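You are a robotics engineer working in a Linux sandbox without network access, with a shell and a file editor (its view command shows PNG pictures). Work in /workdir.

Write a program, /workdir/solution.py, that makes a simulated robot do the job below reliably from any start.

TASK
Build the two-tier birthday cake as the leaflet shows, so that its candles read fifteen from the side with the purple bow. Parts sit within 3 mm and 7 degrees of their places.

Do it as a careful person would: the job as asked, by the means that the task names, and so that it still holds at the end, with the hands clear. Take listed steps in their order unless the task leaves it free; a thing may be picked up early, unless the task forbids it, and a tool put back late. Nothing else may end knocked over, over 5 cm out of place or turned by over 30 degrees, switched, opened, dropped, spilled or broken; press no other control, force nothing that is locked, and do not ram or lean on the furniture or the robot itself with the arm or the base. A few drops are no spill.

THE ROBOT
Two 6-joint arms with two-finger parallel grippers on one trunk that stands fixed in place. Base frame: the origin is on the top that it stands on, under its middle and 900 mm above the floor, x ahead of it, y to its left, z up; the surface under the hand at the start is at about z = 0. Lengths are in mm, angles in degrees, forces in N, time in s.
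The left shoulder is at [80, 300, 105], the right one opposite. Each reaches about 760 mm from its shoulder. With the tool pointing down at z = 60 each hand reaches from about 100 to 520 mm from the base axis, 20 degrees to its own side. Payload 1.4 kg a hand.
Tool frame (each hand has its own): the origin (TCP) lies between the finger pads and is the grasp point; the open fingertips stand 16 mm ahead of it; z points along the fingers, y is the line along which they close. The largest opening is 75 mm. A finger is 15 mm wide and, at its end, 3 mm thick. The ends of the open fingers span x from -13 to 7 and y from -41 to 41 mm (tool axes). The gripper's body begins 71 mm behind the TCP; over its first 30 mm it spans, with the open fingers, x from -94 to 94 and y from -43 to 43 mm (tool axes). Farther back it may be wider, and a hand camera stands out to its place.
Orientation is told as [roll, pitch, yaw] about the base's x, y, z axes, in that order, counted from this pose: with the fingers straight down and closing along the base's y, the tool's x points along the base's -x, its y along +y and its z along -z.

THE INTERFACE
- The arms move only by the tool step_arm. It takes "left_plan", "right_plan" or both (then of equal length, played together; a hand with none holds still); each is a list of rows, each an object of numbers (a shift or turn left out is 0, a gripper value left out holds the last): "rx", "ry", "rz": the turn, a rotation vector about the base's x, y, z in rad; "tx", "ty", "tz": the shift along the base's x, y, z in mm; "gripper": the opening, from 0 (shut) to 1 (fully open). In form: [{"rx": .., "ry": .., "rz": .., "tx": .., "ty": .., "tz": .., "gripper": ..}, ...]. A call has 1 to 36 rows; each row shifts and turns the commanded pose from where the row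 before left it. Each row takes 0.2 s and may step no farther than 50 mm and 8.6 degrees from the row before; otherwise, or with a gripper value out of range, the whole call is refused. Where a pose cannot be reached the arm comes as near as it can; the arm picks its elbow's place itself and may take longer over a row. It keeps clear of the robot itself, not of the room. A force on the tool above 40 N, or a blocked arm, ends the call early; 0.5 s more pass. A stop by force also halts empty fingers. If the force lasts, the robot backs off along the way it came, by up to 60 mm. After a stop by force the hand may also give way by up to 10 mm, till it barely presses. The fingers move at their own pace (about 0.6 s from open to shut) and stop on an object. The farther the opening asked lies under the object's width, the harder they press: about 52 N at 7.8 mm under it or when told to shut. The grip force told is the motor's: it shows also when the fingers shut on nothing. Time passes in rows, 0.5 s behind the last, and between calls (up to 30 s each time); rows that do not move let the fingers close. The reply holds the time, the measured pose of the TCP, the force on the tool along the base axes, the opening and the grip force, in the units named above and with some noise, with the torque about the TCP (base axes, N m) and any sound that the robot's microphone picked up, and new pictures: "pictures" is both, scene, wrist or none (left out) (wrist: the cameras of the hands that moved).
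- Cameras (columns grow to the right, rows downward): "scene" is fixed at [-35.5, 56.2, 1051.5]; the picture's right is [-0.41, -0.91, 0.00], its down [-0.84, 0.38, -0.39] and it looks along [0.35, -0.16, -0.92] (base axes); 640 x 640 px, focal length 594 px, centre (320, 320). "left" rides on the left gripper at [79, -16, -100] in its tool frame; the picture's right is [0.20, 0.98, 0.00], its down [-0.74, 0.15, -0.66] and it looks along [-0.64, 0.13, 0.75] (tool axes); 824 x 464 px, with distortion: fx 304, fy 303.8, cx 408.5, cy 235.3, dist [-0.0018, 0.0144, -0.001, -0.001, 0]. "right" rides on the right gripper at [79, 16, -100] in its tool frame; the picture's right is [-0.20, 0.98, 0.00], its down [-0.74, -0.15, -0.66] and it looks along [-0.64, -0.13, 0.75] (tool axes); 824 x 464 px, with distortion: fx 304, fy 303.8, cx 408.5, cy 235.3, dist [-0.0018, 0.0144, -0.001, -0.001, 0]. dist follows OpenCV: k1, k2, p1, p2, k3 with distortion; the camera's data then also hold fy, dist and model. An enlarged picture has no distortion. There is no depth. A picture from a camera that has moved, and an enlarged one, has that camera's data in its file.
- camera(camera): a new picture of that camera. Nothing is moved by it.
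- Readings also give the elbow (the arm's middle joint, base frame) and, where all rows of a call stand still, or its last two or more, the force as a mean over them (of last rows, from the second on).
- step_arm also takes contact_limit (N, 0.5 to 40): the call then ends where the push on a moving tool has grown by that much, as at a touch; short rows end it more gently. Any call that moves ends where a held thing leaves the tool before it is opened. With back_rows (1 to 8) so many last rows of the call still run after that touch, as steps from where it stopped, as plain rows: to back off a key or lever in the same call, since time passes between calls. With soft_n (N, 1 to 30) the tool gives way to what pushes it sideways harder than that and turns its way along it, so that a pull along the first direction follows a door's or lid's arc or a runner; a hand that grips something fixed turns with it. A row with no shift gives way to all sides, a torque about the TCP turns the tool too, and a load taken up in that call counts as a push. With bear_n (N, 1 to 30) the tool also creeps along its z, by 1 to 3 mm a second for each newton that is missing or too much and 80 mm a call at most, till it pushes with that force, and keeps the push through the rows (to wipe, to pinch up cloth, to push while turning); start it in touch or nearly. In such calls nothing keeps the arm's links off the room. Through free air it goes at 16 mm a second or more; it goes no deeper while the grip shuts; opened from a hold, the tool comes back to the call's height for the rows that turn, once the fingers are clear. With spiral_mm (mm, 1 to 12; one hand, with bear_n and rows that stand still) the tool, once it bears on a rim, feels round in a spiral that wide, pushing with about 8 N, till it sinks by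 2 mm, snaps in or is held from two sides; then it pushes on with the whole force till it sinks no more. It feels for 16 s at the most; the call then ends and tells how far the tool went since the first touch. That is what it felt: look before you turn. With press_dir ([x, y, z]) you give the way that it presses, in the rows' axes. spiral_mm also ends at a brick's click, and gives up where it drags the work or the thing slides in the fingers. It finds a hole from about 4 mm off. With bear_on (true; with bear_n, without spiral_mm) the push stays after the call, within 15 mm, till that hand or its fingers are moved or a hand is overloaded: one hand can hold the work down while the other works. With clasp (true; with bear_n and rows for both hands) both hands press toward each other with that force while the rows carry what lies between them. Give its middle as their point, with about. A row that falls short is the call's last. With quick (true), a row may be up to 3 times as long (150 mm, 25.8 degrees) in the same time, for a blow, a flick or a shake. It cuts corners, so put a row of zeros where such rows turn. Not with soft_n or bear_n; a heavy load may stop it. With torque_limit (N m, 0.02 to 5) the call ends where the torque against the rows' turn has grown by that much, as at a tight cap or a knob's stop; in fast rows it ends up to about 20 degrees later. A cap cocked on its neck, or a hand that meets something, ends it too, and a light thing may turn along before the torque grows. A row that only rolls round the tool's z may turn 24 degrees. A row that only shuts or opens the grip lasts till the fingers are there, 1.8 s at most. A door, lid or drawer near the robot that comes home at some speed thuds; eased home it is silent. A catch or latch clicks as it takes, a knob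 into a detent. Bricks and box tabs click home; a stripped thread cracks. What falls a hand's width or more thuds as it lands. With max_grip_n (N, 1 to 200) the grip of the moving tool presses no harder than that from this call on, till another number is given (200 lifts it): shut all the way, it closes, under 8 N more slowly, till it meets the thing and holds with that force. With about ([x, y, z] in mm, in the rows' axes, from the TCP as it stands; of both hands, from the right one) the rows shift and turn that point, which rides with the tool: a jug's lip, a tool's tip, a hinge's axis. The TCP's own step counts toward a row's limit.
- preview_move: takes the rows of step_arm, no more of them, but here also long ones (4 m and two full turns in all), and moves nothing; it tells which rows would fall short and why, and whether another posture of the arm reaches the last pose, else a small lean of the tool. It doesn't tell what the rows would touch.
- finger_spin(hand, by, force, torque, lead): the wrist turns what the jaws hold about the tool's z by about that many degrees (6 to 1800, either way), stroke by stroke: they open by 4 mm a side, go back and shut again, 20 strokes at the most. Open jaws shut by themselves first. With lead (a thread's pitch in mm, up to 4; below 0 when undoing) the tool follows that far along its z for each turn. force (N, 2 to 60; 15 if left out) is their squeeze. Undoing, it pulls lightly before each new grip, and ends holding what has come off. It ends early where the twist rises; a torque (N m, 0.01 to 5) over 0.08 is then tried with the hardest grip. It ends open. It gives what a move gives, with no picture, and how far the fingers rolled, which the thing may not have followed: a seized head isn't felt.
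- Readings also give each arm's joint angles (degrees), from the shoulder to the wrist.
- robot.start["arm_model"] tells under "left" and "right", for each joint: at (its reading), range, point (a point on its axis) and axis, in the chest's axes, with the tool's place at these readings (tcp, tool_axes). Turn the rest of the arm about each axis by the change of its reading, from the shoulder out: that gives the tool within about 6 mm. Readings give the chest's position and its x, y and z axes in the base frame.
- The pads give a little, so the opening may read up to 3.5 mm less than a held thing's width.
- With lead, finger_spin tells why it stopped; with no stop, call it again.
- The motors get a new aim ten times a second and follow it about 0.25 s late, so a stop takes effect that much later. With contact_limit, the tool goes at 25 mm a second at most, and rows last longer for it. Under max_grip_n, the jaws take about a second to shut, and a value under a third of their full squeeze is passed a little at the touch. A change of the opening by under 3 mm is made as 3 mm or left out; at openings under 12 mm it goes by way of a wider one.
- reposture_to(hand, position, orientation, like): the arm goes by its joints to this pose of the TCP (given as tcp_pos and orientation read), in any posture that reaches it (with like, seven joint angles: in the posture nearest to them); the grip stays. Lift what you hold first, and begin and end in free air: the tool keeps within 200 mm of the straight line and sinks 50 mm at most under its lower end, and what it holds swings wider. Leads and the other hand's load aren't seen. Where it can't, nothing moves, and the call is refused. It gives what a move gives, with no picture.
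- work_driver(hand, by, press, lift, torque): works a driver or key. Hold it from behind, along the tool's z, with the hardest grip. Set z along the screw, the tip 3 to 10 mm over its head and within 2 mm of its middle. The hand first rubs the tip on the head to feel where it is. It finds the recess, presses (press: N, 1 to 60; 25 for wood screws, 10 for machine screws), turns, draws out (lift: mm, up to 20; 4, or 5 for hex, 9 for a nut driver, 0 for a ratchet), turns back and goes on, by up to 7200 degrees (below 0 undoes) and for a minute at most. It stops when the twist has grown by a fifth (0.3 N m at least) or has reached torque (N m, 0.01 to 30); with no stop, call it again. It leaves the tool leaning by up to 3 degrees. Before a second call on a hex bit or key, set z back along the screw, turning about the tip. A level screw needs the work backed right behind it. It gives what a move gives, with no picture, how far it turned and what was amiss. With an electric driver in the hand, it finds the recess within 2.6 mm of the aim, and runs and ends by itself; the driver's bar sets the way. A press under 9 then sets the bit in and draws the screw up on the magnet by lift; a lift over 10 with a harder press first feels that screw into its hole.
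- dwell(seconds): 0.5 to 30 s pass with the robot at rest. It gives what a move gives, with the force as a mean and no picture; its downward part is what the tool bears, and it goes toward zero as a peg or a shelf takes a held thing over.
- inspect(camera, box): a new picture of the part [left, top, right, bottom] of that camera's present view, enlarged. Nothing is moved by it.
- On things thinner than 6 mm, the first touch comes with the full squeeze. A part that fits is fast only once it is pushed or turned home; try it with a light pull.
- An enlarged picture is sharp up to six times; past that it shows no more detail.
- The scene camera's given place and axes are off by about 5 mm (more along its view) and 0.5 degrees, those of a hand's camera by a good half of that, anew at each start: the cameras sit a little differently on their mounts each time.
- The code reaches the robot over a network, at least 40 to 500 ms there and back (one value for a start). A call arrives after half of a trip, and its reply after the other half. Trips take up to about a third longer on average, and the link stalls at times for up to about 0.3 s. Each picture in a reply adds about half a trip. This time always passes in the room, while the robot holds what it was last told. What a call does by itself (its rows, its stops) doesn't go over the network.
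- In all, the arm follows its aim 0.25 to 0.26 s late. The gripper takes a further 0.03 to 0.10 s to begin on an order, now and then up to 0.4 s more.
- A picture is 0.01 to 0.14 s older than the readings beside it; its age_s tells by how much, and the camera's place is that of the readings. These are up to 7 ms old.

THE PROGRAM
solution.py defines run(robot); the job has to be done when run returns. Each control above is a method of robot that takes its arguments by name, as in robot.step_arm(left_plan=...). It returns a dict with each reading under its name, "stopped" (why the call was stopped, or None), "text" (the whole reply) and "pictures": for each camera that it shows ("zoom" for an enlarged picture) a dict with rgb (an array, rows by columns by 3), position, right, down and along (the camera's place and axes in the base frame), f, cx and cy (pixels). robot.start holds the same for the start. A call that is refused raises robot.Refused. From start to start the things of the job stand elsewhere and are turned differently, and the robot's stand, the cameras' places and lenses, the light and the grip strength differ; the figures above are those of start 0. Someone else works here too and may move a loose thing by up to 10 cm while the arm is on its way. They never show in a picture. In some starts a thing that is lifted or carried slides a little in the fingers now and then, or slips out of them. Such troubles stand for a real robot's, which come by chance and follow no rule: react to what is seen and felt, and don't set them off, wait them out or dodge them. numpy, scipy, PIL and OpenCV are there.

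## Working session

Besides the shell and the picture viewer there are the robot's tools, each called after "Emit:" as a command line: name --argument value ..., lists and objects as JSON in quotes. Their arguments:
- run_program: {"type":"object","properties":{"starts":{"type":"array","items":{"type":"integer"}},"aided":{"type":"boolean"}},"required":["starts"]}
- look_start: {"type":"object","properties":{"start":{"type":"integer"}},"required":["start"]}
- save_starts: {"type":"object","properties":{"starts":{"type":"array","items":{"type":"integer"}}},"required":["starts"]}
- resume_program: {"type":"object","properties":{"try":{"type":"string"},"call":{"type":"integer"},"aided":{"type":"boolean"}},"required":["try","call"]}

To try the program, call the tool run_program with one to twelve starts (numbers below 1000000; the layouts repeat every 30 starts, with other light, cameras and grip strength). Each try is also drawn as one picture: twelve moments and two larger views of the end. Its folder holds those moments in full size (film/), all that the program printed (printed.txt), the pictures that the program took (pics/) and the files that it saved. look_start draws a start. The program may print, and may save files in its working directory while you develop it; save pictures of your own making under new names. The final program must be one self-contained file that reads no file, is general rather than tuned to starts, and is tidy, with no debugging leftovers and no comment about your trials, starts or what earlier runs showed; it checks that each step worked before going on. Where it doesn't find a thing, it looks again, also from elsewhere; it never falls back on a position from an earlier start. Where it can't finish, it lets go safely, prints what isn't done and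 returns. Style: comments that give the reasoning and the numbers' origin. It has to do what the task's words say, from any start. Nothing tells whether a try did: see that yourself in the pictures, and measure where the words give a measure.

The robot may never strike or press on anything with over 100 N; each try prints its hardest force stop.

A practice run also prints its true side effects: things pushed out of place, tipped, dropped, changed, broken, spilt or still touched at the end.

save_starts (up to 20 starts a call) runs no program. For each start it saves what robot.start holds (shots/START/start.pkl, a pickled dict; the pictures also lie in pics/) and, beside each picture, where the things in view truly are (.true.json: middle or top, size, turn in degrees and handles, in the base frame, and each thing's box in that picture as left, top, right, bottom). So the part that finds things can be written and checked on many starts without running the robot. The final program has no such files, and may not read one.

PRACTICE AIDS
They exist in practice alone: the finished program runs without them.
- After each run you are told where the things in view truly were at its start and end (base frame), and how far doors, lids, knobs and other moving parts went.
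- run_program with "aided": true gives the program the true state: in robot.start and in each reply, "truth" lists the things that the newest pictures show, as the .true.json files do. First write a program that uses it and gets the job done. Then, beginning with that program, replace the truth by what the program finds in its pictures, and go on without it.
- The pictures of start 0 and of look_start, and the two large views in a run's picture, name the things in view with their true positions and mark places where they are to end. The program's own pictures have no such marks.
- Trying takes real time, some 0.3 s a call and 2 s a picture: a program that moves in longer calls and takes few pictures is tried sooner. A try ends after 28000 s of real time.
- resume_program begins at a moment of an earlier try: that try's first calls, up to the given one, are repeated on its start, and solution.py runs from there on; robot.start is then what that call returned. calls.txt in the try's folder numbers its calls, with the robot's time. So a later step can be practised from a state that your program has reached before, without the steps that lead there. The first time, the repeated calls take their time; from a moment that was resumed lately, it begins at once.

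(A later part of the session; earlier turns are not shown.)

```bash
cd /workdir; ls; cat build.py; cat exp/cap.py; cat exp/tail.py; wc -l src/*.py
```

```text
__pycache__
build
build.py
cal0.py
cal1.py
cm.py
dv.py
ed.py
exp
fitk.py
g0.py
jl.py
kin0.py
lg.py
log.txt
mont.py
pics
rect.py
rp.py
runs
shots
solution.py
src
src_bak_026
src_bak_027
src_bak_053
src_bak_054
src_bak_1430
src_bak_1600
src_bak_2230
start0
surv.py
tmp
tr.py
import glob,sys,os
s='\n\n'.join(open(f).read() for f in sorted(glob.glob('/workdir/'+os.environ.get('SRC','src')+'/*.py')))
os.makedirs('/workdir/build',exist_ok=True)
if not os.path.exists('/workdir/build/sol.py') or open('/workdir/build/sol.py').read()!=s: open('/workdir/build/sol.py','w').write(s)
if sys.argv[0].endswith('build.py'):
    if 'final' in sys.argv: open('/workdir/solution.py','w').write(s)
    if 'dev' in sys.argv:
        a=[x for x in sys.argv[2:] if not x.endswith('.py')];r=(a[0],int(a[1])) if a else None
        x=''.join(open(f).read() for f in sys.argv[2:] if f.endswith('.py'))
        open('/workdir/solution.py','w').write('import os\nos.environ["OPENBLAS_NUM_THREADS"]="1"\n'+s+f'\nRESUME={r!r}\n'+open('/workdir/exp/tail.py').read()+x)
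T_CAP=3500;WALL=time.time()+55*60
_se=Lookout.seek_everywhere;NSE=[0]
def se(self):
    NSE[0]+=1
    if NSE[0]>3: raise TimeoutError('too many searches')
    print('seek everywhere');return _se(self)
Lookout.seek_everywhere=se
_fill2=Job.fill
def fill2(self,*a):
    if time.time()>WALL: checkpoint(self);raise TimeoutError('wall cap')
    return _fill2(self,*a)
Job.fill=fill2


# ======================================================== development tail
import os, pickle, time, traceback, builtins, sys
NAMES={'pillar':'white cake pillar','red rose':'red rose pick','yellow rose':'yellow rose pick','crown':'gold crown topper','candle 1':'purple one candle','candle 5':'purple five candle','small cake':'small pink cake','large cake':'large pink cake'}
np.set_printoptions(linewidth=200,suppress=True,precision=2)
class Log:
    def __init__(s,robot): s.r=robot;s.start=robot.start;s.Refused=robot.Refused;s.L=[('start',{},s.slim(robot.start))];s.t=robot.start['time'];s.n0=0;s.truth=[]
    def slim(s,r): return dict(r,pictures={c:{k:v for k,v in p.items() if k!='rgb'} for c,p in r['pictures'].items()})
    def __getattr__(s,n):
        if n.startswith('__'): raise AttributeError(n)
        def f(**k):
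            r=getattr(s.r,n)(**k);s.L.append((n,k,s.slim(r)));s.t=r.get('time',s.t)
            if r['pictures']: s.truth=r.get('truth',[]);s.npic=s.__dict__.get('npic',0)+1
            return r
        return f
LOG=None;T_CAP=3000
def print(*a):
    with open('log.txt','a') as f: builtins.print(f'[{len(LOG.L)-1+LOG.n0} t{LOG.t:.0f} c{time.process_time():.0f}]',*a,file=f)
SHAPES={x.name:x for x in (BIG_CAKE,LEAFLET,*BOARDS.values(),*STATIONS,BOTTLE)}
CLASSES={c.__name__:c for c in (Job,Lookout,Place,Rig,Arm,World,Thing,View,ArmState,Plan,Solids,Lines)}
class Pk(pickle.Pickler):
    def persistent_id(s,o):
        if isinstance(o,Shape): return 'S'+o.name
        if isinstance(o,Log): return 'R'
        if isinstance(o,type) and CLASSES.get(o.__name__) is o: return 'C'+o.__name__
class Un(pickle.Unpickler):
    def persistent_load(s,p): return SHAPES[p[1:]] if p[0]=='S' else CLASSES[p[1:]] if p[0]=='C' else LOG
def dump(o,f):
    with open(f,'wb') as h: Pk(h).dump(o)
def checkpoint(job):
    n=len(LOG.L)-1+LOG.n0;v=job.rig.views;job.rig.views=v[-2:];dump(job,f'ck{n}.pkl');job.rig.views=v;print('checkpoint',n)
_measure=World.measure
SEEN=[]
def measure(self,view,thing,guess=None,need=0.5):
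    l=_measure(self,view,thing,guess,need)
    if getattr(view,'verbose',False) and thing.shape.name in NAMES:
        T=self.where(thing,view.arms);c=(T@thing.shape.middle)[:3,3];tt=[t for t in getattr(view,'truth',[]) if t['name']==NAMES[thing.shape.name]];e=''
        if tt:
            t=min(tt,key=lambda t:np.linalg.norm(c-t['centre']));e=f"err {(c-t['centre']).round(1)} tilt {np.arccos(min(1,T[2,2]))/DEG:.0f}/{t['tilt']}"
        if l is not None and (thing.shape is not BIG_CAKE or l.share<.65):
            print('  see',view.hand[0],thing.shape.name,thing.hand or '',f'{l.share:.2f} n{l.count}/{l.whole} s{l.surprise:.1f}',(l.twist*[1,1,1,57,57,57]).round(1),e)
            if thing.shape is not BIG_CAKE and (l.share<.75 or thing.shape is SMALL_CAKE and (thing.hand or c[2]>150)): save_crop(view,l)
    return l
def save_crop(view,l,size=200):
    lo=l.pixels.min(0);hi=l.pixels.max(0);c=(lo+hi)/2;w=(hi-lo).max()*.65+14;s=size/(2*w)
    M=np.array([[s,0,size/2-s*c[0]],[0,s,size/2-s*c[1]]]);im=cv2.warpAffine(view.rgb,M,(size,size),flags=cv2.INTER_CUBIC)
    for p,t in zip(l.pixels,l.trust):
        a=M@np.r_[p,1];cv2.circle(im,(int(a[0]*16),int(a[1]*16)),13,(0,255,0) if t>.6 else (255,0,255),-1,cv2.LINE_AA,4)
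    os.makedirs('crops',exist_ok=True);cv2.imwrite(f'crops/{len(LOG.L)-1+LOG.n0:04d}_{len(os.listdir("crops")):03d}_{view.hand[0]}_{l.share*100:.0f}.jpg',im[...,::-1])
World.measure=measure
_look=Lookout.look
def look(self,hand,*things):
    p=self.rig.picture
    def picture(h):
        v=p(h);v.verbose=True;v.truth=LOG.truth;return v
    self.rig.picture=picture
    try: return _look(self,hand,*things)
    finally: del self.rig.picture
Lookout.look=look
def traced(owner,name,fmt):
    f=getattr(owner,name) if owner else globals()[name]
    def g(*a,**k):
        t=time.process_time();r=f(*a,**k);print(name,fmt(r,*a),f'({time.process_time()-t:.0f}s)');return r
    setattr(owner,name,g) if owner else globals().__setitem__(name,g)
def leanof(T): return f"lean {np.arccos(np.clip(-T[2,2],-1,1))/DEG:.0f}"
def fplan(p,*a): return f"{p.thing.shape.name} {p.hand} cost {p.cost:.1f} w{p.width:.0f} z{p.grip[2,3]:.0f} {leanof(p.grip)} at {None if p.at is None else p.at[:3,3].round()}" if p.hand else 'none'
traced(None,'plan_pick',lambda p,*a:fplan(p)+(f" from {p.thing.T[:3,3].round()} tilt {np.arccos(p.thing.T[2,2])/DEG:.0f}" if p.hand else ''));traced(None,'plan_held',fplan)
traced(Lookout,'find_missing',lambda r,*a:[(t.shape.name,round(float(t.score),2),(t.T@t.shape.middle)[:3,3].round().astype(int).tolist(),round(np.arccos(np.clip(t.T[2,2],-1,1))/DEG)) for t in r])
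traced(Arm,'shut',lambda r,arm,*a:(arm.state.width,arm.squeeze));traced(Arm,'shut_gently',lambda r,arm,*a:(arm.state.width,arm.squeeze))
traced(Arm,'poke',lambda r,arm,goal,tip,*a:((apply(arm.tool,tip[None])-apply(goal,tip[None]))[0].round(1),LOG.L[-1][2][arm.hand+'_force']))
traced(Lookout,'gauge',lambda r,e,t,h,sp,*b:(''.join(sorted(c[0] for c in r)) or 'FAIL')+(' doubt %.2f'%e.world.tip_doubt(t,b[0]) if b else ''));traced(Lookout,'refind',lambda r,e,t,*a:round(float(rate(t,r)[0]),2));traced(Lookout,'seek',lambda r,e,t:t.shape.name);traced(Fitting,'change_side',lambda r,*a:r)
_let_go=Job.let_go
def let_go(self,thing):
    print('let go',(inv(self.seat(self.aim))@self.world.where(thing))[:3,3].round(1),LOG.L[-1][2][thing.hand+'_force']);_let_go(self,thing)
Job.let_go=let_go
_sits=Job.sits
def sits(self,place,thing):
    off=inv(self.seat(place)@thing.shape.middle)@self.world.where(thing)@thing.shape.middle;r=_sits(self,place,thing)
    if np.linalg.norm(off[:3,3])<20: print('sits',thing.shape.name,r,off[:3,3].round(1),'tilt %.1f'%(angle_between(off[:3,2],UP)/DEG),'' if thing.shape.round else 'yaw %.1f'%(to_twist(off)[5]/DEG))
    return r
Job.sits=sits
_may=Arm.first_barred
def may(self,path):
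    r=_may(self,path)
    if r is not None: print('refused',self.hand,(r/DEG).round(),LOG.L[-1][2]['text'].split('(')[-1][:80])
    return r
Arm.first_barred=may
_fill=Job.fill
def fill(self,*a):
    if LOG.t>T_CAP: raise TimeoutError('time cap')
    checkpoint(self);return _fill(self,*a)
Job.fill=fill
_Sb=Setback.__init__
def sb(self,*a):
    Exception.__init__(self,*a);print('SETBACK',*a)
Setback.__init__=sb
_run=run
def run(robot):
    global LOG
    LOG=Log(robot)
    try:
        if RESUME:
            LOG.n0=RESUME[1];job=Un(open(f'/workdir/runs/{RESUME[0]}/ck{RESUME[1]}.pkl','rb')).load();print('done',job.build());job.stand_clear()
        else: _run(LOG)
    except Exception: print(traceback.format_exc());builtins.print(traceback.format_exc()[-300:])
    finally:
        pickle.dump(LOG.L,open('log.pkl','wb'))
        t=open('log.txt').read();builtins.print(t.split('\n')[-2][:100],'| setbacks',t.count('SETBACK'))
   180 src/a_geo.py
   249 src/b_shapes.py
   461 src/c_vision.py
   347 src/d_find.py
   182 src/e_plan.py
   255 src/e_take.py
   310 src/f_move.py
   250 src/g_look.py
   140 src/g_put.py
   303 src/h_job.py
  2677 total
```

```bash
cd /workdir; cat src/h_job.py
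```

```text
# ---------------------------------------------------------------- the job

TRIES = 12           # for each place


class Place:
    """Where a part belongs: at a pose in the frame of one of the cakes, in a step of the leaflet."""

    def __init__(self, step, shape, base, *position):
        self.step, self.shape, self.base, self.local = step, shape, base, pose(position)
        self.thing = None


class Job:
    def __init__(self, robot):
        self.rig = Rig(robot)
        self.world, self.arms, self.eyes = self.rig.world, self.rig.arms, Lookout(self.rig)
        self.aim = None          # the place that the part in hand is meant for
        self.places = [
            *(Place(2, PILLAR, BIG_CAKE, x, y, BIG_TOP - 32) for x, y in PILLAR_HOLES),
            *(Place(3, ROSES[name], BIG_CAKE, x, y, BIG_TOP - 24) for name, holes in ROSE_HOLES.items() for x, y in holes),
            Place(4, SMALL_CAKE, BIG_CAKE, 0, 0, BIG_TOP + 62 - SMALL_PEG),
            Place(5, CROWN, SMALL_CAKE, 0, 0, SMALL_TOP),
            *(Place(6, CANDLES[name], SMALL_CAKE, x, y, SMALL_TOP - CANDLE_PEG) for name, (x, y) in SLOTS.items())]

    def base(self, place):
        return self.world.named(place.base)[0]

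    def seat(self, place):
        return self.base(place).T @ place.local

    def sits(self, place, thing):
        """Whether a part is measured to be in a place: the task's limits, and half a mm for the measuring."""
        off = inv(self.seat(place) @ thing.shape.middle) @ self.world.where(thing) @ thing.shape.middle
        turn = angle_between(off[:3, 2], UP) if thing.shape.round else np.linalg.norm(to_twist(off)[3:])
        return np.linalg.norm(off[:2, 3]) < 3.5 and abs(off[2, 3]) < 3 and turn < 7 * DEG

    def loose(self, shape):
        return [t for t in self.world.named(shape) if t not in [place.thing for place in self.places]]

    # -- gripping

    def take(self, plan):
        """Grips a part where it lies, or from the other hand."""
        thing, hand, giver, arm = plan.thing, plan.hand, plan.thing.hand, self.arms[plan.hand]

        def tool(back):
            return self.world.where(thing) @ plan.grip @ pose((0, 0, -back))

        self.rig.go(hand, self.world.readings_for(hand, tool(BACK)), plan.width + SPARE, ask=giver is None)
        outside = arm.tool
        try:
            for back in (BACK / 2, 0):
                self.confirm(plan, first=back > 0)
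                arm.slide(tool(back), plan.width + SPARE)
                arm.settle(tool(back), np.zeros(3), np.diag([1, 1, 0.7, 25, 25, 25]), 2.5 if back else 1.5, 3)
            arm.shut_gently() if thing.shape is SMALL_CAKE else arm.shut()
            if not (arm.holds() and plan.width - 7 < arm.state.width < plan.width + 6):
                self.world.shunned[hand].append(arm.state.q)
                raise Astray(thing, f"the fingers missed the {thing.shape.name}")
        except Setback:
            arm.open_to(plan.width + SPARE)
            arm.slide(outside, anyhow=True)
            raise
        self.world.hand_to(thing, hand)
        self.withdraw(giver, thing.shape) if giver else self.lift(thing)
        self.gauge(thing)

    def lift(self, thing):
        """Lifts a part just gripped. If that is stopped, the part is put back, to be gripped anew."""
        arm, stood = self.arms[thing.hand], self.world.where(thing)
        height = lift_height(thing.shape, stood)
        goals = shifted(arm.tool, max(height, 18) * UP)[None]
        if height < 18:
            # A lying part may also leave the way the fingers came: there may be no room above, or no reach.
            goals = np.array([goals[0], shifted(arm.tool @ pose((0, 0, -BACK)), height * UP)])
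        try:
            arm.slide(goals[self.rig.space(thing.hand).gap(arm.readings_for(goals), arm.state.width, 4).clip(max=4).argmax()])
        except Setback:
            if arm.holds():
                with contextlib.suppress(Setback):
                    arm.slide(stood @ inv(thing.T), step=5, anyhow=True)
                self.let_go(thing)
                self.world.reset(thing, stood, (2, 4))
            raise

    def confirm(self, plan, first):
        """Checks from close by that a part is as the plan has it, and that the grip still has room."""
        thing = plan.thing
        if thing.hand:
            self.eyes.gauge(thing, [plan.hand, thing.hand][:1 + first], (0.7, 2) if first else (0.2, 0.5))
            return
        before = thing.T
        if self.eyes.look(plan.hand, thing)[0] < (FITS_WELL if first and not thing.sought else FITS):
            raise Astray(thing, f"the {thing.shape.name} is not as it was")
        space, tools = Space(self.world, plan.hand, [thing], []), np.array([before, thing.T]) @ plan.grip
        was, now = space.gap(space.joints(tools), plan.width + SPARE)
        if now < min(was, 0) - 3:
            raise Setback(f"the {thing.shape.name} calls for another grip")

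    def gauge(self, thing):
        """Makes sure of a part's pose in the hand; where the hand's own camera cannot, the other helps."""
        hand, eyes, colours = thing.hand, [], set(thing.shape.samples)
        if self.eyes.gauge(thing, [hand], (1.5, 4)) >= colours:
            return
        for _ in range(3):
            eyes.append(self.world.camera(self.rig.views[-1 - bool(eyes)])[:3, 3])
            seen = self.eyes.view_from(OTHER[hand], apply(self.world.where(thing), thing.shape.skin), eyes, without=[thing], rise=(5, 60))
            found = self.eyes.gauge(thing, [OTHER[hand]] * seen + [hand], (1.5, 4))
            # Where the other hand does not get to, what could be checked has to do for now.
            if found >= colours or found and not seen:
                return
        if found:
            return
        self.lay_down(thing)
        raise Astray(thing, f"the {thing.shape.name} could not be made out in the hand")

    def withdraw(self, hand, shape):
        """Eases the arm, so that it does not spring, opens the fingers and backs them out."""
        arm = self.arms[hand]
        wide = arm.state.width + LET_GO + 2
        with contextlib.suppress(Setback):
            arm.shift_joints(np.zeros(6))
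            if shape is SMALL_CAKE:
                # While it springs back, the fingers loosely round its dowel keep it from walking off.
                arm.send(np.zeros((10, 6)), 13.2, max_grip_n=200)
        with contextlib.suppress(Setback):
            arm.open_to(wide)
        with contextlib.suppress(Setback):
            arm.slide(arm.tool @ pose((0, 0, -BACK)), anyhow=True)

    def let_go(self, thing):
        hand = thing.hand
        self.world.hand_to(thing, None)
        self.withdraw(hand, thing.shape)

    def set_down(self, thing, T):
        hand, arm = thing.hand, self.arms[thing.hand]
        self.rig.go(hand, self.world.readings_for(hand, shifted(T, 26 * UP) @ inv(thing.T), arm.load))
        self.eyes.gauge(thing, [hand], (1, 2))
        for height in (12, -2):
            arm.slide(shifted(T, height * UP) @ inv(thing.T), step=5)
            arm.settle(shifted(T, height * UP) @ inv(thing.T), thing.T[:3, 3], np.diag([1, 1, 0.1, 40, 40, 40]), 2.5, 3 * (height > 0))
        self.let_go(thing)
        self.world.reset(thing, T, (3, 3, 1, 1, 1, 4))
        self.eyes.look(hand, thing)

    def lay_down(self, thing):
        """Frees the hand: the small cake goes back where it stood, any other part onto the bare table."""
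        T = thing.stood if thing.shape is SMALL_CAKE else resting_place(self.world, thing)
        if T is None:
            raise Setback(f"no room to lay the {thing.shape.name} down")
        self.set_down(thing, T)

    # -- placing

    def put(self, plan, place):
        """Fits a held part into its seat, lets it go, and checks that it sits."""
        thing, hand, base = plan.thing, plan.hand, self.base(place)
        Fitting(self.eyes, plan, base, place.local).run()
        self.let_go(thing)
        # Let go, the part drops home and rights itself; the small cake may also stay up on the pillars.
        T = self.seat(place) @ pose(R=rot(2, to_twist(inv(self.seat(place)) @ thing.T)[5] * thing.shape.round))
        if thing.shape is SMALL_CAKE:
            self.world.reset(thing, shifted(T, 3 * UP), (1.5, 1.5, 4, 3, 3, 2))
        else:
            self.world.reset(thing, T, (1, 1, 3, 2, 2, 2))
        shares = [self.eyes.look(camera, base, thing)[1] for camera in (OTHER[hand], hand)]
        if not (np.min(shares) >= FITS and self.sits(place, thing)):
            # One view tells little of depth, and taking a part out again has its own risks.
            self.world.loosen(thing, (2, 3))
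            shares += [share for share, in self.eyes.look_round([thing], 3, rise=(15, 50))]
        if np.greater_equal(shares, FITS).sum() <= np.less(shares, FITS).sum():
            raise Astray(thing, f"the {thing.shape.name} is not seen in its place")
        if not self.sits(place, thing):
            raise Setback(f"the {thing.shape.name} does not sit right")

    def carry(self, thing, place):
        """Gets a held part into its place, from hand to hand if need be."""
        for _ in range(5):
            plan = plan_held(self.world, thing, self.seat(place))
            if plan.cost == np.inf:
                break
            if plan.at is None:
                return self.put(plan, place)
            self.rig.go(thing.hand, self.world.readings_for(thing.hand, plan.at @ inv(thing.T)))
            self.take(plan)
        self.lay_down(thing)
        raise Astray(thing, f"the {thing.shape.name} could not be got to its place with that grip")

    def hardest_first(self, places):
        """A place that its neighbours would make hard to reach is filled before them."""
        def cost(place):
            others = [p.shape.solids.at(self.seat(p)) for p in places if p is not place]
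            return min(place_costs(self.world, hand, place.shape, Grips.of(place.shape), self.seat(place), others).min()
                       for hand in HANDS)

        return sorted(places, key=cost, reverse=True) if len(places) > 1 else places

    def fetch(self, places):
        """Picks up a part for one of these places."""
        known = [place for place in self.hardest_first(places) if self.loose(place.shape)]
        if not known:
            return self.eyes.seek_everywhere()
        options = []
        for bold, place in itertools.product((False, True), known):
            options.append((plan_pick(self.world, self.loose(place.shape), self.seat(place), bold), place))
            if options[-1][0].cost < 5 * HANDOVER_COST:
                break
        plan, place = min(options, key=lambda option: option[0].cost)
        if plan.cost == np.inf:
            self.world.shunned = {hand: [] for hand in HANDS}
            raise Astray(self.loose(place.shape)[0], f"no grip suits the {place.shape.name}")
        if plan.thing.score < SURE and not plan.thing.sought:
            return self.eyes.seek(plan.thing)
        self.aim, plan.thing.stood = place, plan.thing.T
        self.take(plan)
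        if plan.at is not None:
            self.set_down(plan.thing, plan.at)

    def fill(self, places):
        """One attempt to fill one of these places, from whatever state the last one left."""
        held = [t for t in self.world.things if t.hand]
        if not held:
            self.fetch(places)
        for thing in [t for t in self.world.things if t.hand]:
            self.carry(thing, self.aim)

    def recover(self, setback):
        """Makes the model true again after a setback."""
        lost = [setback.thing] if isinstance(setback, Astray) and not setback.thing.hand else []
        for thing in [t for t in self.world.things if t.hand]:
            self.arms[thing.hand].send(np.zeros((3, 6)))
            if not self.arms[thing.hand].holds():
                self.world.hand_to(thing, None)
                lost.append(thing)
        # Whatever went wrong may have pushed the cake along the table.
        for cake in self.world.named(BIG_CAKE, SMALL_CAKE):
            self.world.loosen(cake, (2.5, 2.5, 0.2, 0.1, 0.1, 1))
        for thing in lost:
            self.eyes.seek(thing)

    def open_places(self):
        """The places still to be filled in the first unfinished step of the leaflet."""
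        for step in sorted({place.step for place in self.places}):
            places = [place for place in self.places if place.step == step]
            for place in places:
                if place.thing not in self.world.things:
                    place.thing = next((t for t in self.loose(place.shape) if not t.hand and self.sits(place, t)), None)
                    if place.thing:
                        self.world.shunned = {hand: [] for hand in HANDS}
            if not all(place.thing for place in places):
                return [place for place in places if not place.thing]
        return []

    def review(self):
        """Looks at the finished cake from several sides. A part that no view finds in its place is sought anew."""
        places = [place for place in self.places if place.shape is not PILLAR]
        for place in places:
            self.world.loosen(place.thing, (1, 2))
        shares = self.eyes.look_round([place.thing for place in places], 4, distance=(230, 330), rise=(10, 45))
        for place, seen in zip(places, np.transpose(shares)):
            if (seen < FITS).sum() > 1 and not (seen >= FITS).any() or not self.sits(place, place.thing):
                raise Astray(place.thing, f"the {place.shape.name} has not stayed in its place")

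    def build(self):
        """Works through the leaflet; tells whether all is done."""
        tries = collections.Counter()
        while True:
            places = self.open_places()
            state = sum(place.thing is not None for place in self.places)
            tries[state] += 1
            if tries[state] > TRIES:
                return False
            try:
                if not places:
                    self.review()
                    return True
                self.fill(places)
            except Setback as setback:
                print(setback)
                with contextlib.suppress(Setback):
                    self.recover(setback)

    def stand_clear(self):
        for thing in [t for t in self.world.things if t.hand] * 3:
            with contextlib.suppress(Setback):
                if thing.hand:
                    self.lay_down(thing)
        self.rig.stand_back()


def run(robot):
    job = Job(robot)
    try:
        job.eyes.survey()
    except Setback as setback:
        print(f"Nothing is built: {setback}.")
        return
    done = job.build()
    job.stand_clear()
    missing = [place.shape.name for place in job.places if place.thing not in job.world.things]
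    print("The cake is built." if done else f"Not done: {', '.join(missing) or 'the last check'}.")
```

```bash
cd /workdir; cat src/g_look.py; sed -n '215,347p' src/d_find.py
```

```text
# ---------------------------------------------------------------- looking

# Postures (degrees) that show the table from many sides and with all joints well turned, so that
# the arms' errors can be told apart. They and the ways between them keep the hand above the
# height of the cakes, and away from the far side, where tall things stand.
SURVEY = {
    "right": [(26, -2, 106, 78, -65, 22), (43, 8, 80, 74, -19, 98), (14, -31, 110, 75, -52, 100), (-5, -48, 120, 78, -48, 61),
              (34, -37, 99, 76, 26, -49), (-9, -42, 79, 72, 39, -110), (-48, -5, 77, 72, -3, -109), (-10, -16, 83, 79, 54, -56)],
    "left": [(-33, -46, 122, 79, 73, -42), (-34, -39, 82, 80, 56, -96), (-10, -13, 92, 81, 31, -88), (-16, -14, 67, 60, 5, -106),
             (21, 14, 48, 77, 5, -111), (-38, 14, 65, 79, -14, 6), (-40, -6, 61, 78, -32, 71), (-21, -20, 53, 68, 20, 110),
             (-10, 8, 74, 80, -46, 94), (13, 1, 91, 75, -42, 100), (3, -26, 91, 79, -59, 55)]}
PARTS = [*CANDLES.values(), *2 * list(ROSES.values()), *4 * [PILLAR], CROWN]
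UNSEEN = Solids.of(box((150, 760), (-700, 700), (0, 112)))      # where parts may stand that are not yet found
FITS, FITS_WELL = 0.55, 0.68      # shares of an outline found: true poses reach the first, wrong ones seldom the second
ASTRAY = 135         # how far from its last place a part is sought first: it may have been moved by 100 mm


def rate(thing, fits):
    """How well a thing fits in some views, at best as well as its worst colour; and the colours seen."""
    found = {colour: max(lines.found.get(colour, -1) for _, lines in fits) for colour in thing.shape.samples if fits}
    found = {colour: share for colour, share in found.items() if share >= 0}
    return (min(np.mean([lines.share for _, lines in fits]), *found.values()) if found else 0), set(found)


class Lookout:
    """Takes the pictures that keep the world's model true."""

    def __init__(self, rig):
        self.rig, self.world = rig, rig.world
        self.cake, self.ghosts = None, []

    def look(self, hand, *things):
        """Takes a picture and learns from it. Gives the share of each thing's outline found; nan if out of sight."""
        view = self.rig.picture(hand)
        for landmark in [self.cake, *self.world.named(*BOARDS.values())]:
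            if landmark not in things:
                self.world.measure(view, landmark, need=0.65)
        fits = [self.world.measure(view, thing, need=FITS) for thing in things]
        return [np.nan if lines is None else lines.share for lines in fits]

    def view_from(self, hand, points, seen_from=(), extra=(), without=(), **options):
        """Moves a hand's camera to where it sees the points; tells whether it got there."""
        if any(t.hand == hand for t in self.world.things):
            return False
        other = self.world.arm_solids(OTHER[hand], self.world.arms[OTHER[hand]])
        blockers = Solids.join(self.world.solids(without) + [other] + [s for s in extra if s is not UNSEEN])
        for q in viewpoint(self.rig.space(hand, extra), points, seen_from, blockers=blockers, **options)[:3]:
            with contextlib.suppress(Setback):
                self.rig.go(hand, q, 10, extra, ask=False)
                return True
        return False

    def survey(self):
        """Finds the big things and the arms' errors, then the bow and the parts."""
        def visit(hand, q, width=2):
            arm = self.rig.arms[hand]
            # A posture that is not quite reached gives as good a view.
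            with contextlib.suppress(Setback):
                arm.follow(arm.path_along([np.linspace(arm.state.q, q, 60)]), width)

        for hand in HANDS:
            # The fingers stay open on the way up: a part may be standing between them.
            visit(hand, HOME, None)
            self.rig.picture(hand)
            visit(hand, PARKS[hand][0])
        for attempt in range(2):
            for hand, postures in SURVEY.items():
                visit(hand, HOME)
                # A second round raises the shoulder, which gives other views and only more clearance.
                for q in np.array(postures) * DEG - np.array([0, 8, 0, 0, 0, 0]) * DEG * attempt:
                    visit(hand, q)
                    self.rig.picture(hand)
                visit(hand, HOME)
                visit(hand, PARKS[hand][0])
            self.cake = find_landmarks(self.world, self.rig.views)
            if self.cake:
                break
        else:
            raise Setback("the large cake is not to be seen")
        find_bottle(self.world, self.rig.views)
        find_small_cake(self.world, self.rig.views, (100, -620, 0), (520, 200, 24))
        self.find_bow()
        self.cover((110, -620), (400, -100), 3)
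        self.cover((150, -50), (690, 500), 3)
        self.find_missing(*TABLE)

    def cover(self, low, high, most, distance=(260, 400), rise=(35, 80)):
        """Takes pictures of those places in a box that fewer than four views show, `most` at most."""
        points = np.stack(np.meshgrid(np.arange(low[0], high[0], 25), np.arange(low[1], high[1], 25), 24.0), -1).reshape(-1, 3)
        points[np.linalg.norm(points[:, :2] - self.cake.T[:2, 3], axis=1) < 100, 2] += BIG_TOP - 10
        points = points[Solids.join(self.world.solids() + [ROOM]).gap(points, 0) > 8]
        near = np.linalg.norm(points[:, None] - points, axis=-1) < 130
        eyes, seen, lack = [], [], np.full(len(points), 4.0)

        def count(view):
            camera = self.world.camera(view)
            eyes.append(camera[:3, 3])
            seen.append(view.shows(view.pixels(apply(inv(camera), points))) & ~self.world.blockers(view).hide(eyes[-1], points))
            np.maximum(lack - seen[-1], 0, out=lack)

        for view in self.rig.views:
            count(view)
        for _ in range(most):
            if (near @ lack ** 2).max(initial=0) < 30:
                return
            which = near[(near @ lack ** 2).argmax()] & (lack > 0)
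            before = [eye for eye, shown in zip(eyes, seen) if shown[which].mean() > 0.5]
            for hand in HANDS[::1 if points[which, 1].mean() > -60 else -1]:
                self.rig.make_way(OTHER[hand], extra=[UNSEEN])
                if self.view_from(hand, points[which], before, [UNSEEN], distance=distance, rise=rise):
                    self.look(hand)
                    count(self.rig.views[-1])
                    which &= ~seen[-1]
                    break
            # What stays hidden must not use up all the pictures.
            lack[which] = np.maximum(lack[which] - 1, 0)

    def find_bow(self):
        """Turns the large cake's frame so that its x axis points at the bow."""
        for attempt in range(7):
            shares, seen = bow_shares(self.world, self.rig.views, self.cake)
            open_ = (shares > 0.05) | (seen < 0.6)
            if shares.max() > 0.4 or open_.sum() == 1:
                side = shares.argmax() if shares.max() > 0.4 else open_.argmax()
                self.world.reset(self.cake, self.cake.T @ pose(R=rot(2, side * np.pi / 2)), (0.7, 0.7, 0.2, 0.1, 0.1, 0.4))
                return
            # Of the sides that may have it, the one nearest to the robot is the easiest to see.
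            sides = [self.cake.T @ pose(R=rot(2, k * np.pi / 2)) for k in np.flatnonzero(open_ | ~open_.any())]
            side = sorted(sides, key=lambda T: T[0, 0])[attempt // 2 % len(sides)]
            hand = "left" if side[1, 0] > -0.5 else "right"
            if self.view_from(hand, apply(side, BOW * (1.03, 1.03, 1)), extra=[UNSEEN], facing=side[:3, 0], rise=(30, 65)):
                self.look(hand)
        raise Setback("the bow is not to be seen")

    def find_missing(self, low, high):
        """Looks in the present views for all parts that the model lacks, within a box."""
        known = list(self.world.things)
        if not self.world.named(SMALL_CAKE):
            find_small_cake(self.world, self.rig.views, (*low[:2], 0), (*high[:2], 24 if high[2] < 120 else 144))
        wanted = [shape for shape in dict.fromkeys(PARTS) for _ in range(PARTS.count(shape) - len(self.world.named(shape)))]
        likely = np.array([t.T[:3, :3] for t in self.world.named(BOARDS["right"], SMALL_CAKE)] or [np.eye(3)])
        if wanted:
            find_parts(self.world, self.rig.views, wanted, low, high, likely, self.ghosts)
        return [thing for thing in self.world.things if thing not in known]

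    def look_round(self, things, count, measure=True, **options):
        """Takes pictures of things from several sides, with both hands if they get there. Gives the shares."""
        points = np.vstack([apply(self.world.where(t), t.shape.skin[:max(40 // len(things), 8)]) for t in things])
        near, far = HANDS[::1 if points[:, 1].mean() > -60 else -1]
        eyes, shares = [], []
        for hand in (near, near, far, far, near, near):
            if len(eyes) < count:
                with contextlib.suppress(Setback):
                    self.rig.make_way(OTHER[hand])
                if self.view_from(hand, points, eyes, without=things, **options):
                    shares.append(self.look(hand, *things * measure))
                    eyes.append(self.world.camera(self.rig.views[-1])[:3, 3])
        return shares

    def seek(self, thing):
        """Forgets where a part was, and looks for it: right there, then round there, then everywhere."""
        middle = (thing.T @ thing.shape.middle)[:3, 3]
        self.rig.stand_back()
        self.rig.views = []
        self.look_round([thing], 4, False, rise=(25, 65))
        found = [thing]
        for reach in (40, ASTRAY):
            low, high = np.maximum(middle - reach, TABLE[0]), np.minimum(middle + reach, TABLE[1])
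            low[2], high[2] = TABLE[0][2], 280 if np.linalg.norm(middle[:2] - self.cake.T[:2, 3]) < 150 else TABLE[1][2]
            if reach == ASTRAY:
                self.cover(low, high, 6, (190, 320))
            for part in found:
                self.world.remove(part)
            found = self.find_missing(low, high)
            if not self.world.named(SMALL_CAKE) and thing.shape is SMALL_CAKE:
                # It is too big to vanish, and the arms have to go on keeping clear of it.
                found.append(self.world.add(SMALL_CAKE, thing.T, (3, 5)))
                found[-1].score = 0
            for part in found:
                part.sought = True
            if any(part.shape is thing.shape and part.score > SURE for part in found):
                return
        if not any(part.shape is thing.shape for part in found):
            self.ghosts.append(middle)
            self.seek_everywhere()

    def seek_everywhere(self):
        self.rig.stand_back()
        self.rig.views = []
        # The leaflet stands like a tent, and what has rolled in at its open end shows only from there.
        for leaflet in self.world.named(LEAFLET):
            mouth = max(apply(leaflet.T, [(0, -190, 0), (0, 190, 0)]), key=lambda point: point[1])
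            low, high = mouth + (-90, -70, 6), mouth + (90, 70, 60)
            self.cover(low, high, 5, (150, 260), (15, 50))
            if self.find_missing(low, high):
                return
        self.cover(*TABLE, 22)
        self.find_missing(TABLE[0], (*TABLE[1][:2], 112))

    def gauge(self, thing, hands, spread_, *bases, wide=True):
        """Measures how a held part sits in the fingers, with these hands' cameras.

        Gives the colours that were made out; none if the part was not. wide: it may have swung far.
        """
        world, views = self.world, []
        if not self.rig.arms[thing.hand].holds():
            raise Setback(f"the {thing.shape.name} has slipped out")
        for hand in hands:
            self.look(hand, *bases)
            views.append(self.rig.views[-1])
        world.loosen(thing, spread_)
        # The whole small cake narrows about as much as its 12 mm dowel does between the fingers.
        ratios = np.unique(np.minimum(world.arms[thing.hand].width / 12 + np.linspace(-0.01, 0.05, 5), 1))
        options = []
        for thing.looks in [SMALL_CAKE.squeezed(thing.T[1, :3], r) for r in ratios] if thing.shape is SMALL_CAKE else [thing.shape]:
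            options.append((thing.looks, [(view, lines) for view in views for lines in [world.fit(view, thing)] if lines]))
        thing.looks, fits = max(options, key=lambda option: sum(lines.share for _, lines in option[1]))
        if wide and rate(thing, fits)[0] < FITS_WELL:
            fits = self.refind(thing, views, fits)
        share, colours = rate(thing, fits)
        if share < FITS:
            return set()
        for view, lines in fits:
            world.measure(view, thing, lines.T, FITS)
        return colours

    def refind(self, thing, views, fits):
        """Tries other poses for a held part, and moves it to one that fits clearly better. Gives the fits.

        It may have slid, or swung about the line along which the fingers close; a rose's round
        head may have rolled any way.
        """
        world, held, doubt = self.world, thing.T, self.world.P[thing.index].copy()
        poses = [pose(R=rot(1, swing * DEG)) @ held for swing in (0, 20, -20, 45, -45, 70, -70)]
        if thing.shape in ROSES.values():
            head = pose((0, *STATIONS[thing.shape][0][0]))
            poses += list(held @ head @ pose(R=frame(spread(60), (0.36, 0.48, 0.8))) @ inv(head))
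        best, colours = (max(rate(thing, fits)[0], FITS), None, fits), set(thing.shape.samples)
        for T in poses:
            world.reset(thing, T, (3.5, 9))
            others = line_up(world, views, thing)[1]
            share, seen = rate(thing, others)
            # A pose that hides what would tell against it is no evidence.
            share -= 0.03 if T is poses[0] else 0.15 if seen >= colours else 1
            best = max(best, (share, thing.T, others), key=lambda option: option[0])
        if best[1] is None:
            thing.T, world.P[thing.index], world.P[:, thing.index] = held, doubt, doubt.T
        else:
            world.reset(thing, best[1], (2, 5))
        return best[2]
        fits = []
        for T in poses:
            cake = world.add(SMALL_CAKE, T, doubt)
            fits.append((line_up(world, views, cake)[0], cake.T))
            world.remove(cake)
        return max(fits, key=lambda fit: fit[0])

    # In few views the colour tells little of its height, and its plate fits as well one scallop of 16 further on.
    T = best_of(turned(find_upright(votes, "pink", *rings, *(rough[:3, 3] + [(-12, -12, rise), (12, 12, rise)]))[0])
                for rise in (0, 7, -7, 14))[1]
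    share, T = best_of([turned(T), *(T @ pose(R=rot(2, np.array([0, 1, -1]) * np.pi / 8)))])
    if share + merit / 2 > 0.6:
        world.add(SMALL_CAKE, T, doubt).score = share + merit / 2


def colour_merit(votes, supports, shape, T):
    """For poses T, how far the shape's colours lie inside it and not round it.

    A hundredth is taken off for each mm, beyond the models' roughness, that it floats or sinks in.
    """
    corners = apply(T, shape.corners[::max(1, len(shape.corners) // 30)])
    gap = corners[..., 2].min(-1)
    unrest = np.maximum(-gap - 3, 0) + np.maximum(np.minimum(gap, supports.gap(corners, 0).min(-1)) - 4, 0)
    return np.mean([votes.contrast(colour, T, *points) for colour, points in shape.samples.items()], axis=0) - 0.01 * unrest


def guesses(world, votes, supports, shape, blob, likely):
    """A few unlike poses near a blob that suit the shape's colours."""
    merit = functools.partial(colour_merit, votes, supports, shape)
    turns = frame(spread(80), (0.36, 0.48, 0.8))
    if not shape.round:
        turns = np.concatenate([turns[::3] @ rot(2, a) for a in np.arange(0, 360, 45) * DEG])
    heights = next(iter(shape.samples.values()))[0][:, 2]
    anchors, centre = np.arange(0, np.ptp(heights) - 10, 16), (heights.min() + heights.max()) / 2

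    def tries_with(turns):
        return np.concatenate([pose(blob, turns) @ pose((0, 0, -z)) for z in anchors + centre - anchors.mean()])

    def improved(T, turn):
        for size in (1, 0.7, 0.4):
            twists = world.rng.standard_normal((80, 6)) * size * np.r_[3, 3, 5, turn, turn, 1.5 * turn]
            near = np.concatenate([T[None], shape.moved(T, twists)])
            T = near[merit(near).argmax()]
        return T

    tries = tries_with(turns)
    merits = merit(tries)
    best, found = merits.max(), []
    while len(found) < 3 and merits.max() > max(0.1, best - 0.2):
        T = tries[merits.argmax()]
        apart = angle_between(tries[:, :3, 2], T[:3, 2])
        merits[np.maximum(apart, angle_between(tries[:, :3, 0], T[:3, 0]) * (not shape.round)) < 50 * DEG] = 0
        found.append(improved(T, 10 * DEG))
    if found:
        # Most parts look much the same upside down.
        found.append(found[0] @ pose((0, 0, 2 * centre), rot(0, np.pi)))
        tries = tries_with(likely)
        found.append(improved(tries[merit(tries).argmax()], 0))
    return found


def line_up(world, views, thing):
    """Moves a roughly known thing onto its outlines in several views at once; learns nothing yet.

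    Gives the share of its outline that is found there, and the fit in each view.
    """
    ranked = []
    for view in views:
        T, _, spread_ = world.seen_from(view, thing)
        lines = world.lines(view, thing, T, spread_)
        if lines is not None:
            ranked.append((lines.count / lines.whole / np.linalg.norm(T[:3, 3]), view, lines))
    ranked = sorted(ranked, key=lambda r: -r[0])[:6]
    if not ranked:
        return 0, []
    doubt = world.P[thing.index, thing.index].copy()
    thing.T = thing.shape.moved(thing.T, search([r[2] for r in ranked], np.zeros(6), doubt, world.rng))
    sets = [world.lines(view, thing, world.seen_from(view, thing)[0], doubt / 9) for _, view, _ in ranked]
    thing.T = thing.shape.moved(thing.T, search([s for s in sets if s is not None], np.zeros(6), doubt / 9, world.rng))
    world.reset(thing, thing.T, (0.7, 1.5))
    fits = [(view, lines) for _, view, _ in ranked for lines in [world.fit(view, thing)] if lines is not None]
    world.P[thing.index, thing.index] = doubt
    # As with the votes, a doubting half view is added.
    return sum(lines.share for _, lines in fits) / (len(fits) + 0.5), fits


TABLE = (70, -660, 6), (740, 580, 100)      # the box in which loose things can lie within reach
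SURE = 0.92          # a score that true finds nearly always reach, and wrong ones nearly never


def is_free(solids, shape, T):
    """Whether a shape's top part lies clear of the solids: its lower end may stick in a hole."""
    return (solids.gap(apply(T, next(iter(shape.samples.values()))[0]), 0) < 0).mean() < 0.35


def find_parts(world, views, wanted, low, high, likely, ghosts=()):
    """Looks for these shapes in a box and adds those that it finds, one for each entry at most.

    likely: the turns that a part most likely has. ghosts: points where a close look found none.
    """
    def tested(shape, T):
        # The colours tell least about where a part lies along its own axis.
        thing = world.add(shape, T, (3, 3, 7, 8, 8, 8))
        share = line_up(world, views, thing)[0]
        world.remove(thing)
        return share + colour_merit(votes, known, shape, thing.T[None])[0] / 2, shape, thing.T

    def rank(fit):
        """Of two good fits the one with a likely turn comes first."""
        return fit[0] + 0.1 * (np.abs(likely - fit[2][:3, :3]).max((1, 2)).min() < 0.2)

    colours = {shape: next(iter(shape.samples)) for shape in wanted}
    blobs, added = Votes(world, views).blobs(list(set(colours.values())), low, high, 6, 20), []
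    for colour in dict.fromkeys(colours.values()):
        shapes = [shape for shape in wanted if colours[shape] == colour]
        votes, known, found, sure = Votes(world, views), Solids.join(world.solids()), [], []
        for blob in blobs[colour][:8 + 3 * len(shapes)]:
            if len(sure) == len(shapes) or Solids.join([known] + sure).gap(blob[None], 0)[0] < 2:
                continue
            here = [tested(shape, T) for shape in dict.fromkeys(shapes) for T in guesses(world, votes, known, shape, blob, likely)]
            # The search is a random one: going on from the best fit often finds a better.
            for _ in range(3):
                here += [tested(shape, T) for score, shape, T in sorted(here, key=rank)[-1:] if score > 0.5]
            found += here
            sure += [shape.solids.at(T) for score, shape, T in sorted(here, key=rank)[-1:]
                     if score > SURE and is_free(Solids.join([known] + sure), shape, T)]
        for score, shape, T in sorted(found, key=rank, reverse=True):
            doubted = any(np.linalg.norm((T @ shape.middle)[:3, 3] - ghost) < 25 for ghost in ghosts)
            if score > (SURE if doubted else 0.6) and shape in shapes and is_free(Solids.join(world.solids()), shape, T):
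                shapes.remove(shape)
                added.append(world.add(shape, T, (2, 5)))
                added[-1].score = score
    return added
```

```bash
cd /workdir; cat runs/054_start283/log.txt | awk '{n=substr($1,2)+0; if(n>=340&&n<=540)print}' | cut -c1-210 | head -90
```

```text
[382 t832 c126] find_missing [('yellow rose', 0.68, [388, 40, 12], 25)] (7s)
[382 t832 c126] seek yellow rose (22s)
[382 t832 c126] checkpoint 382
[382 t832 c128] plan_pick yellow rose left cost 6.0 w30 z45 lean 10 at None from [393.  32.  -9.] tilt 25 (0s)
[399 t882 c131] find_missing [] (2s)
[416 t924 c138] find_missing [] (6s)
[416 t924 c138] seek everywhere
[431 t970 c139] find_missing [] (0s)
[529 t1197 c151] find_missing [] (7s)
[529 t1197 c151] seek yellow rose (23s)
[529 t1197 c151] checkpoint 529
[529 t1197 c151] plan_pick yellow rose left cost 6.3 w30 z45 lean 10 at None from [333. 173.  -5.] tilt 40 (0s)
```

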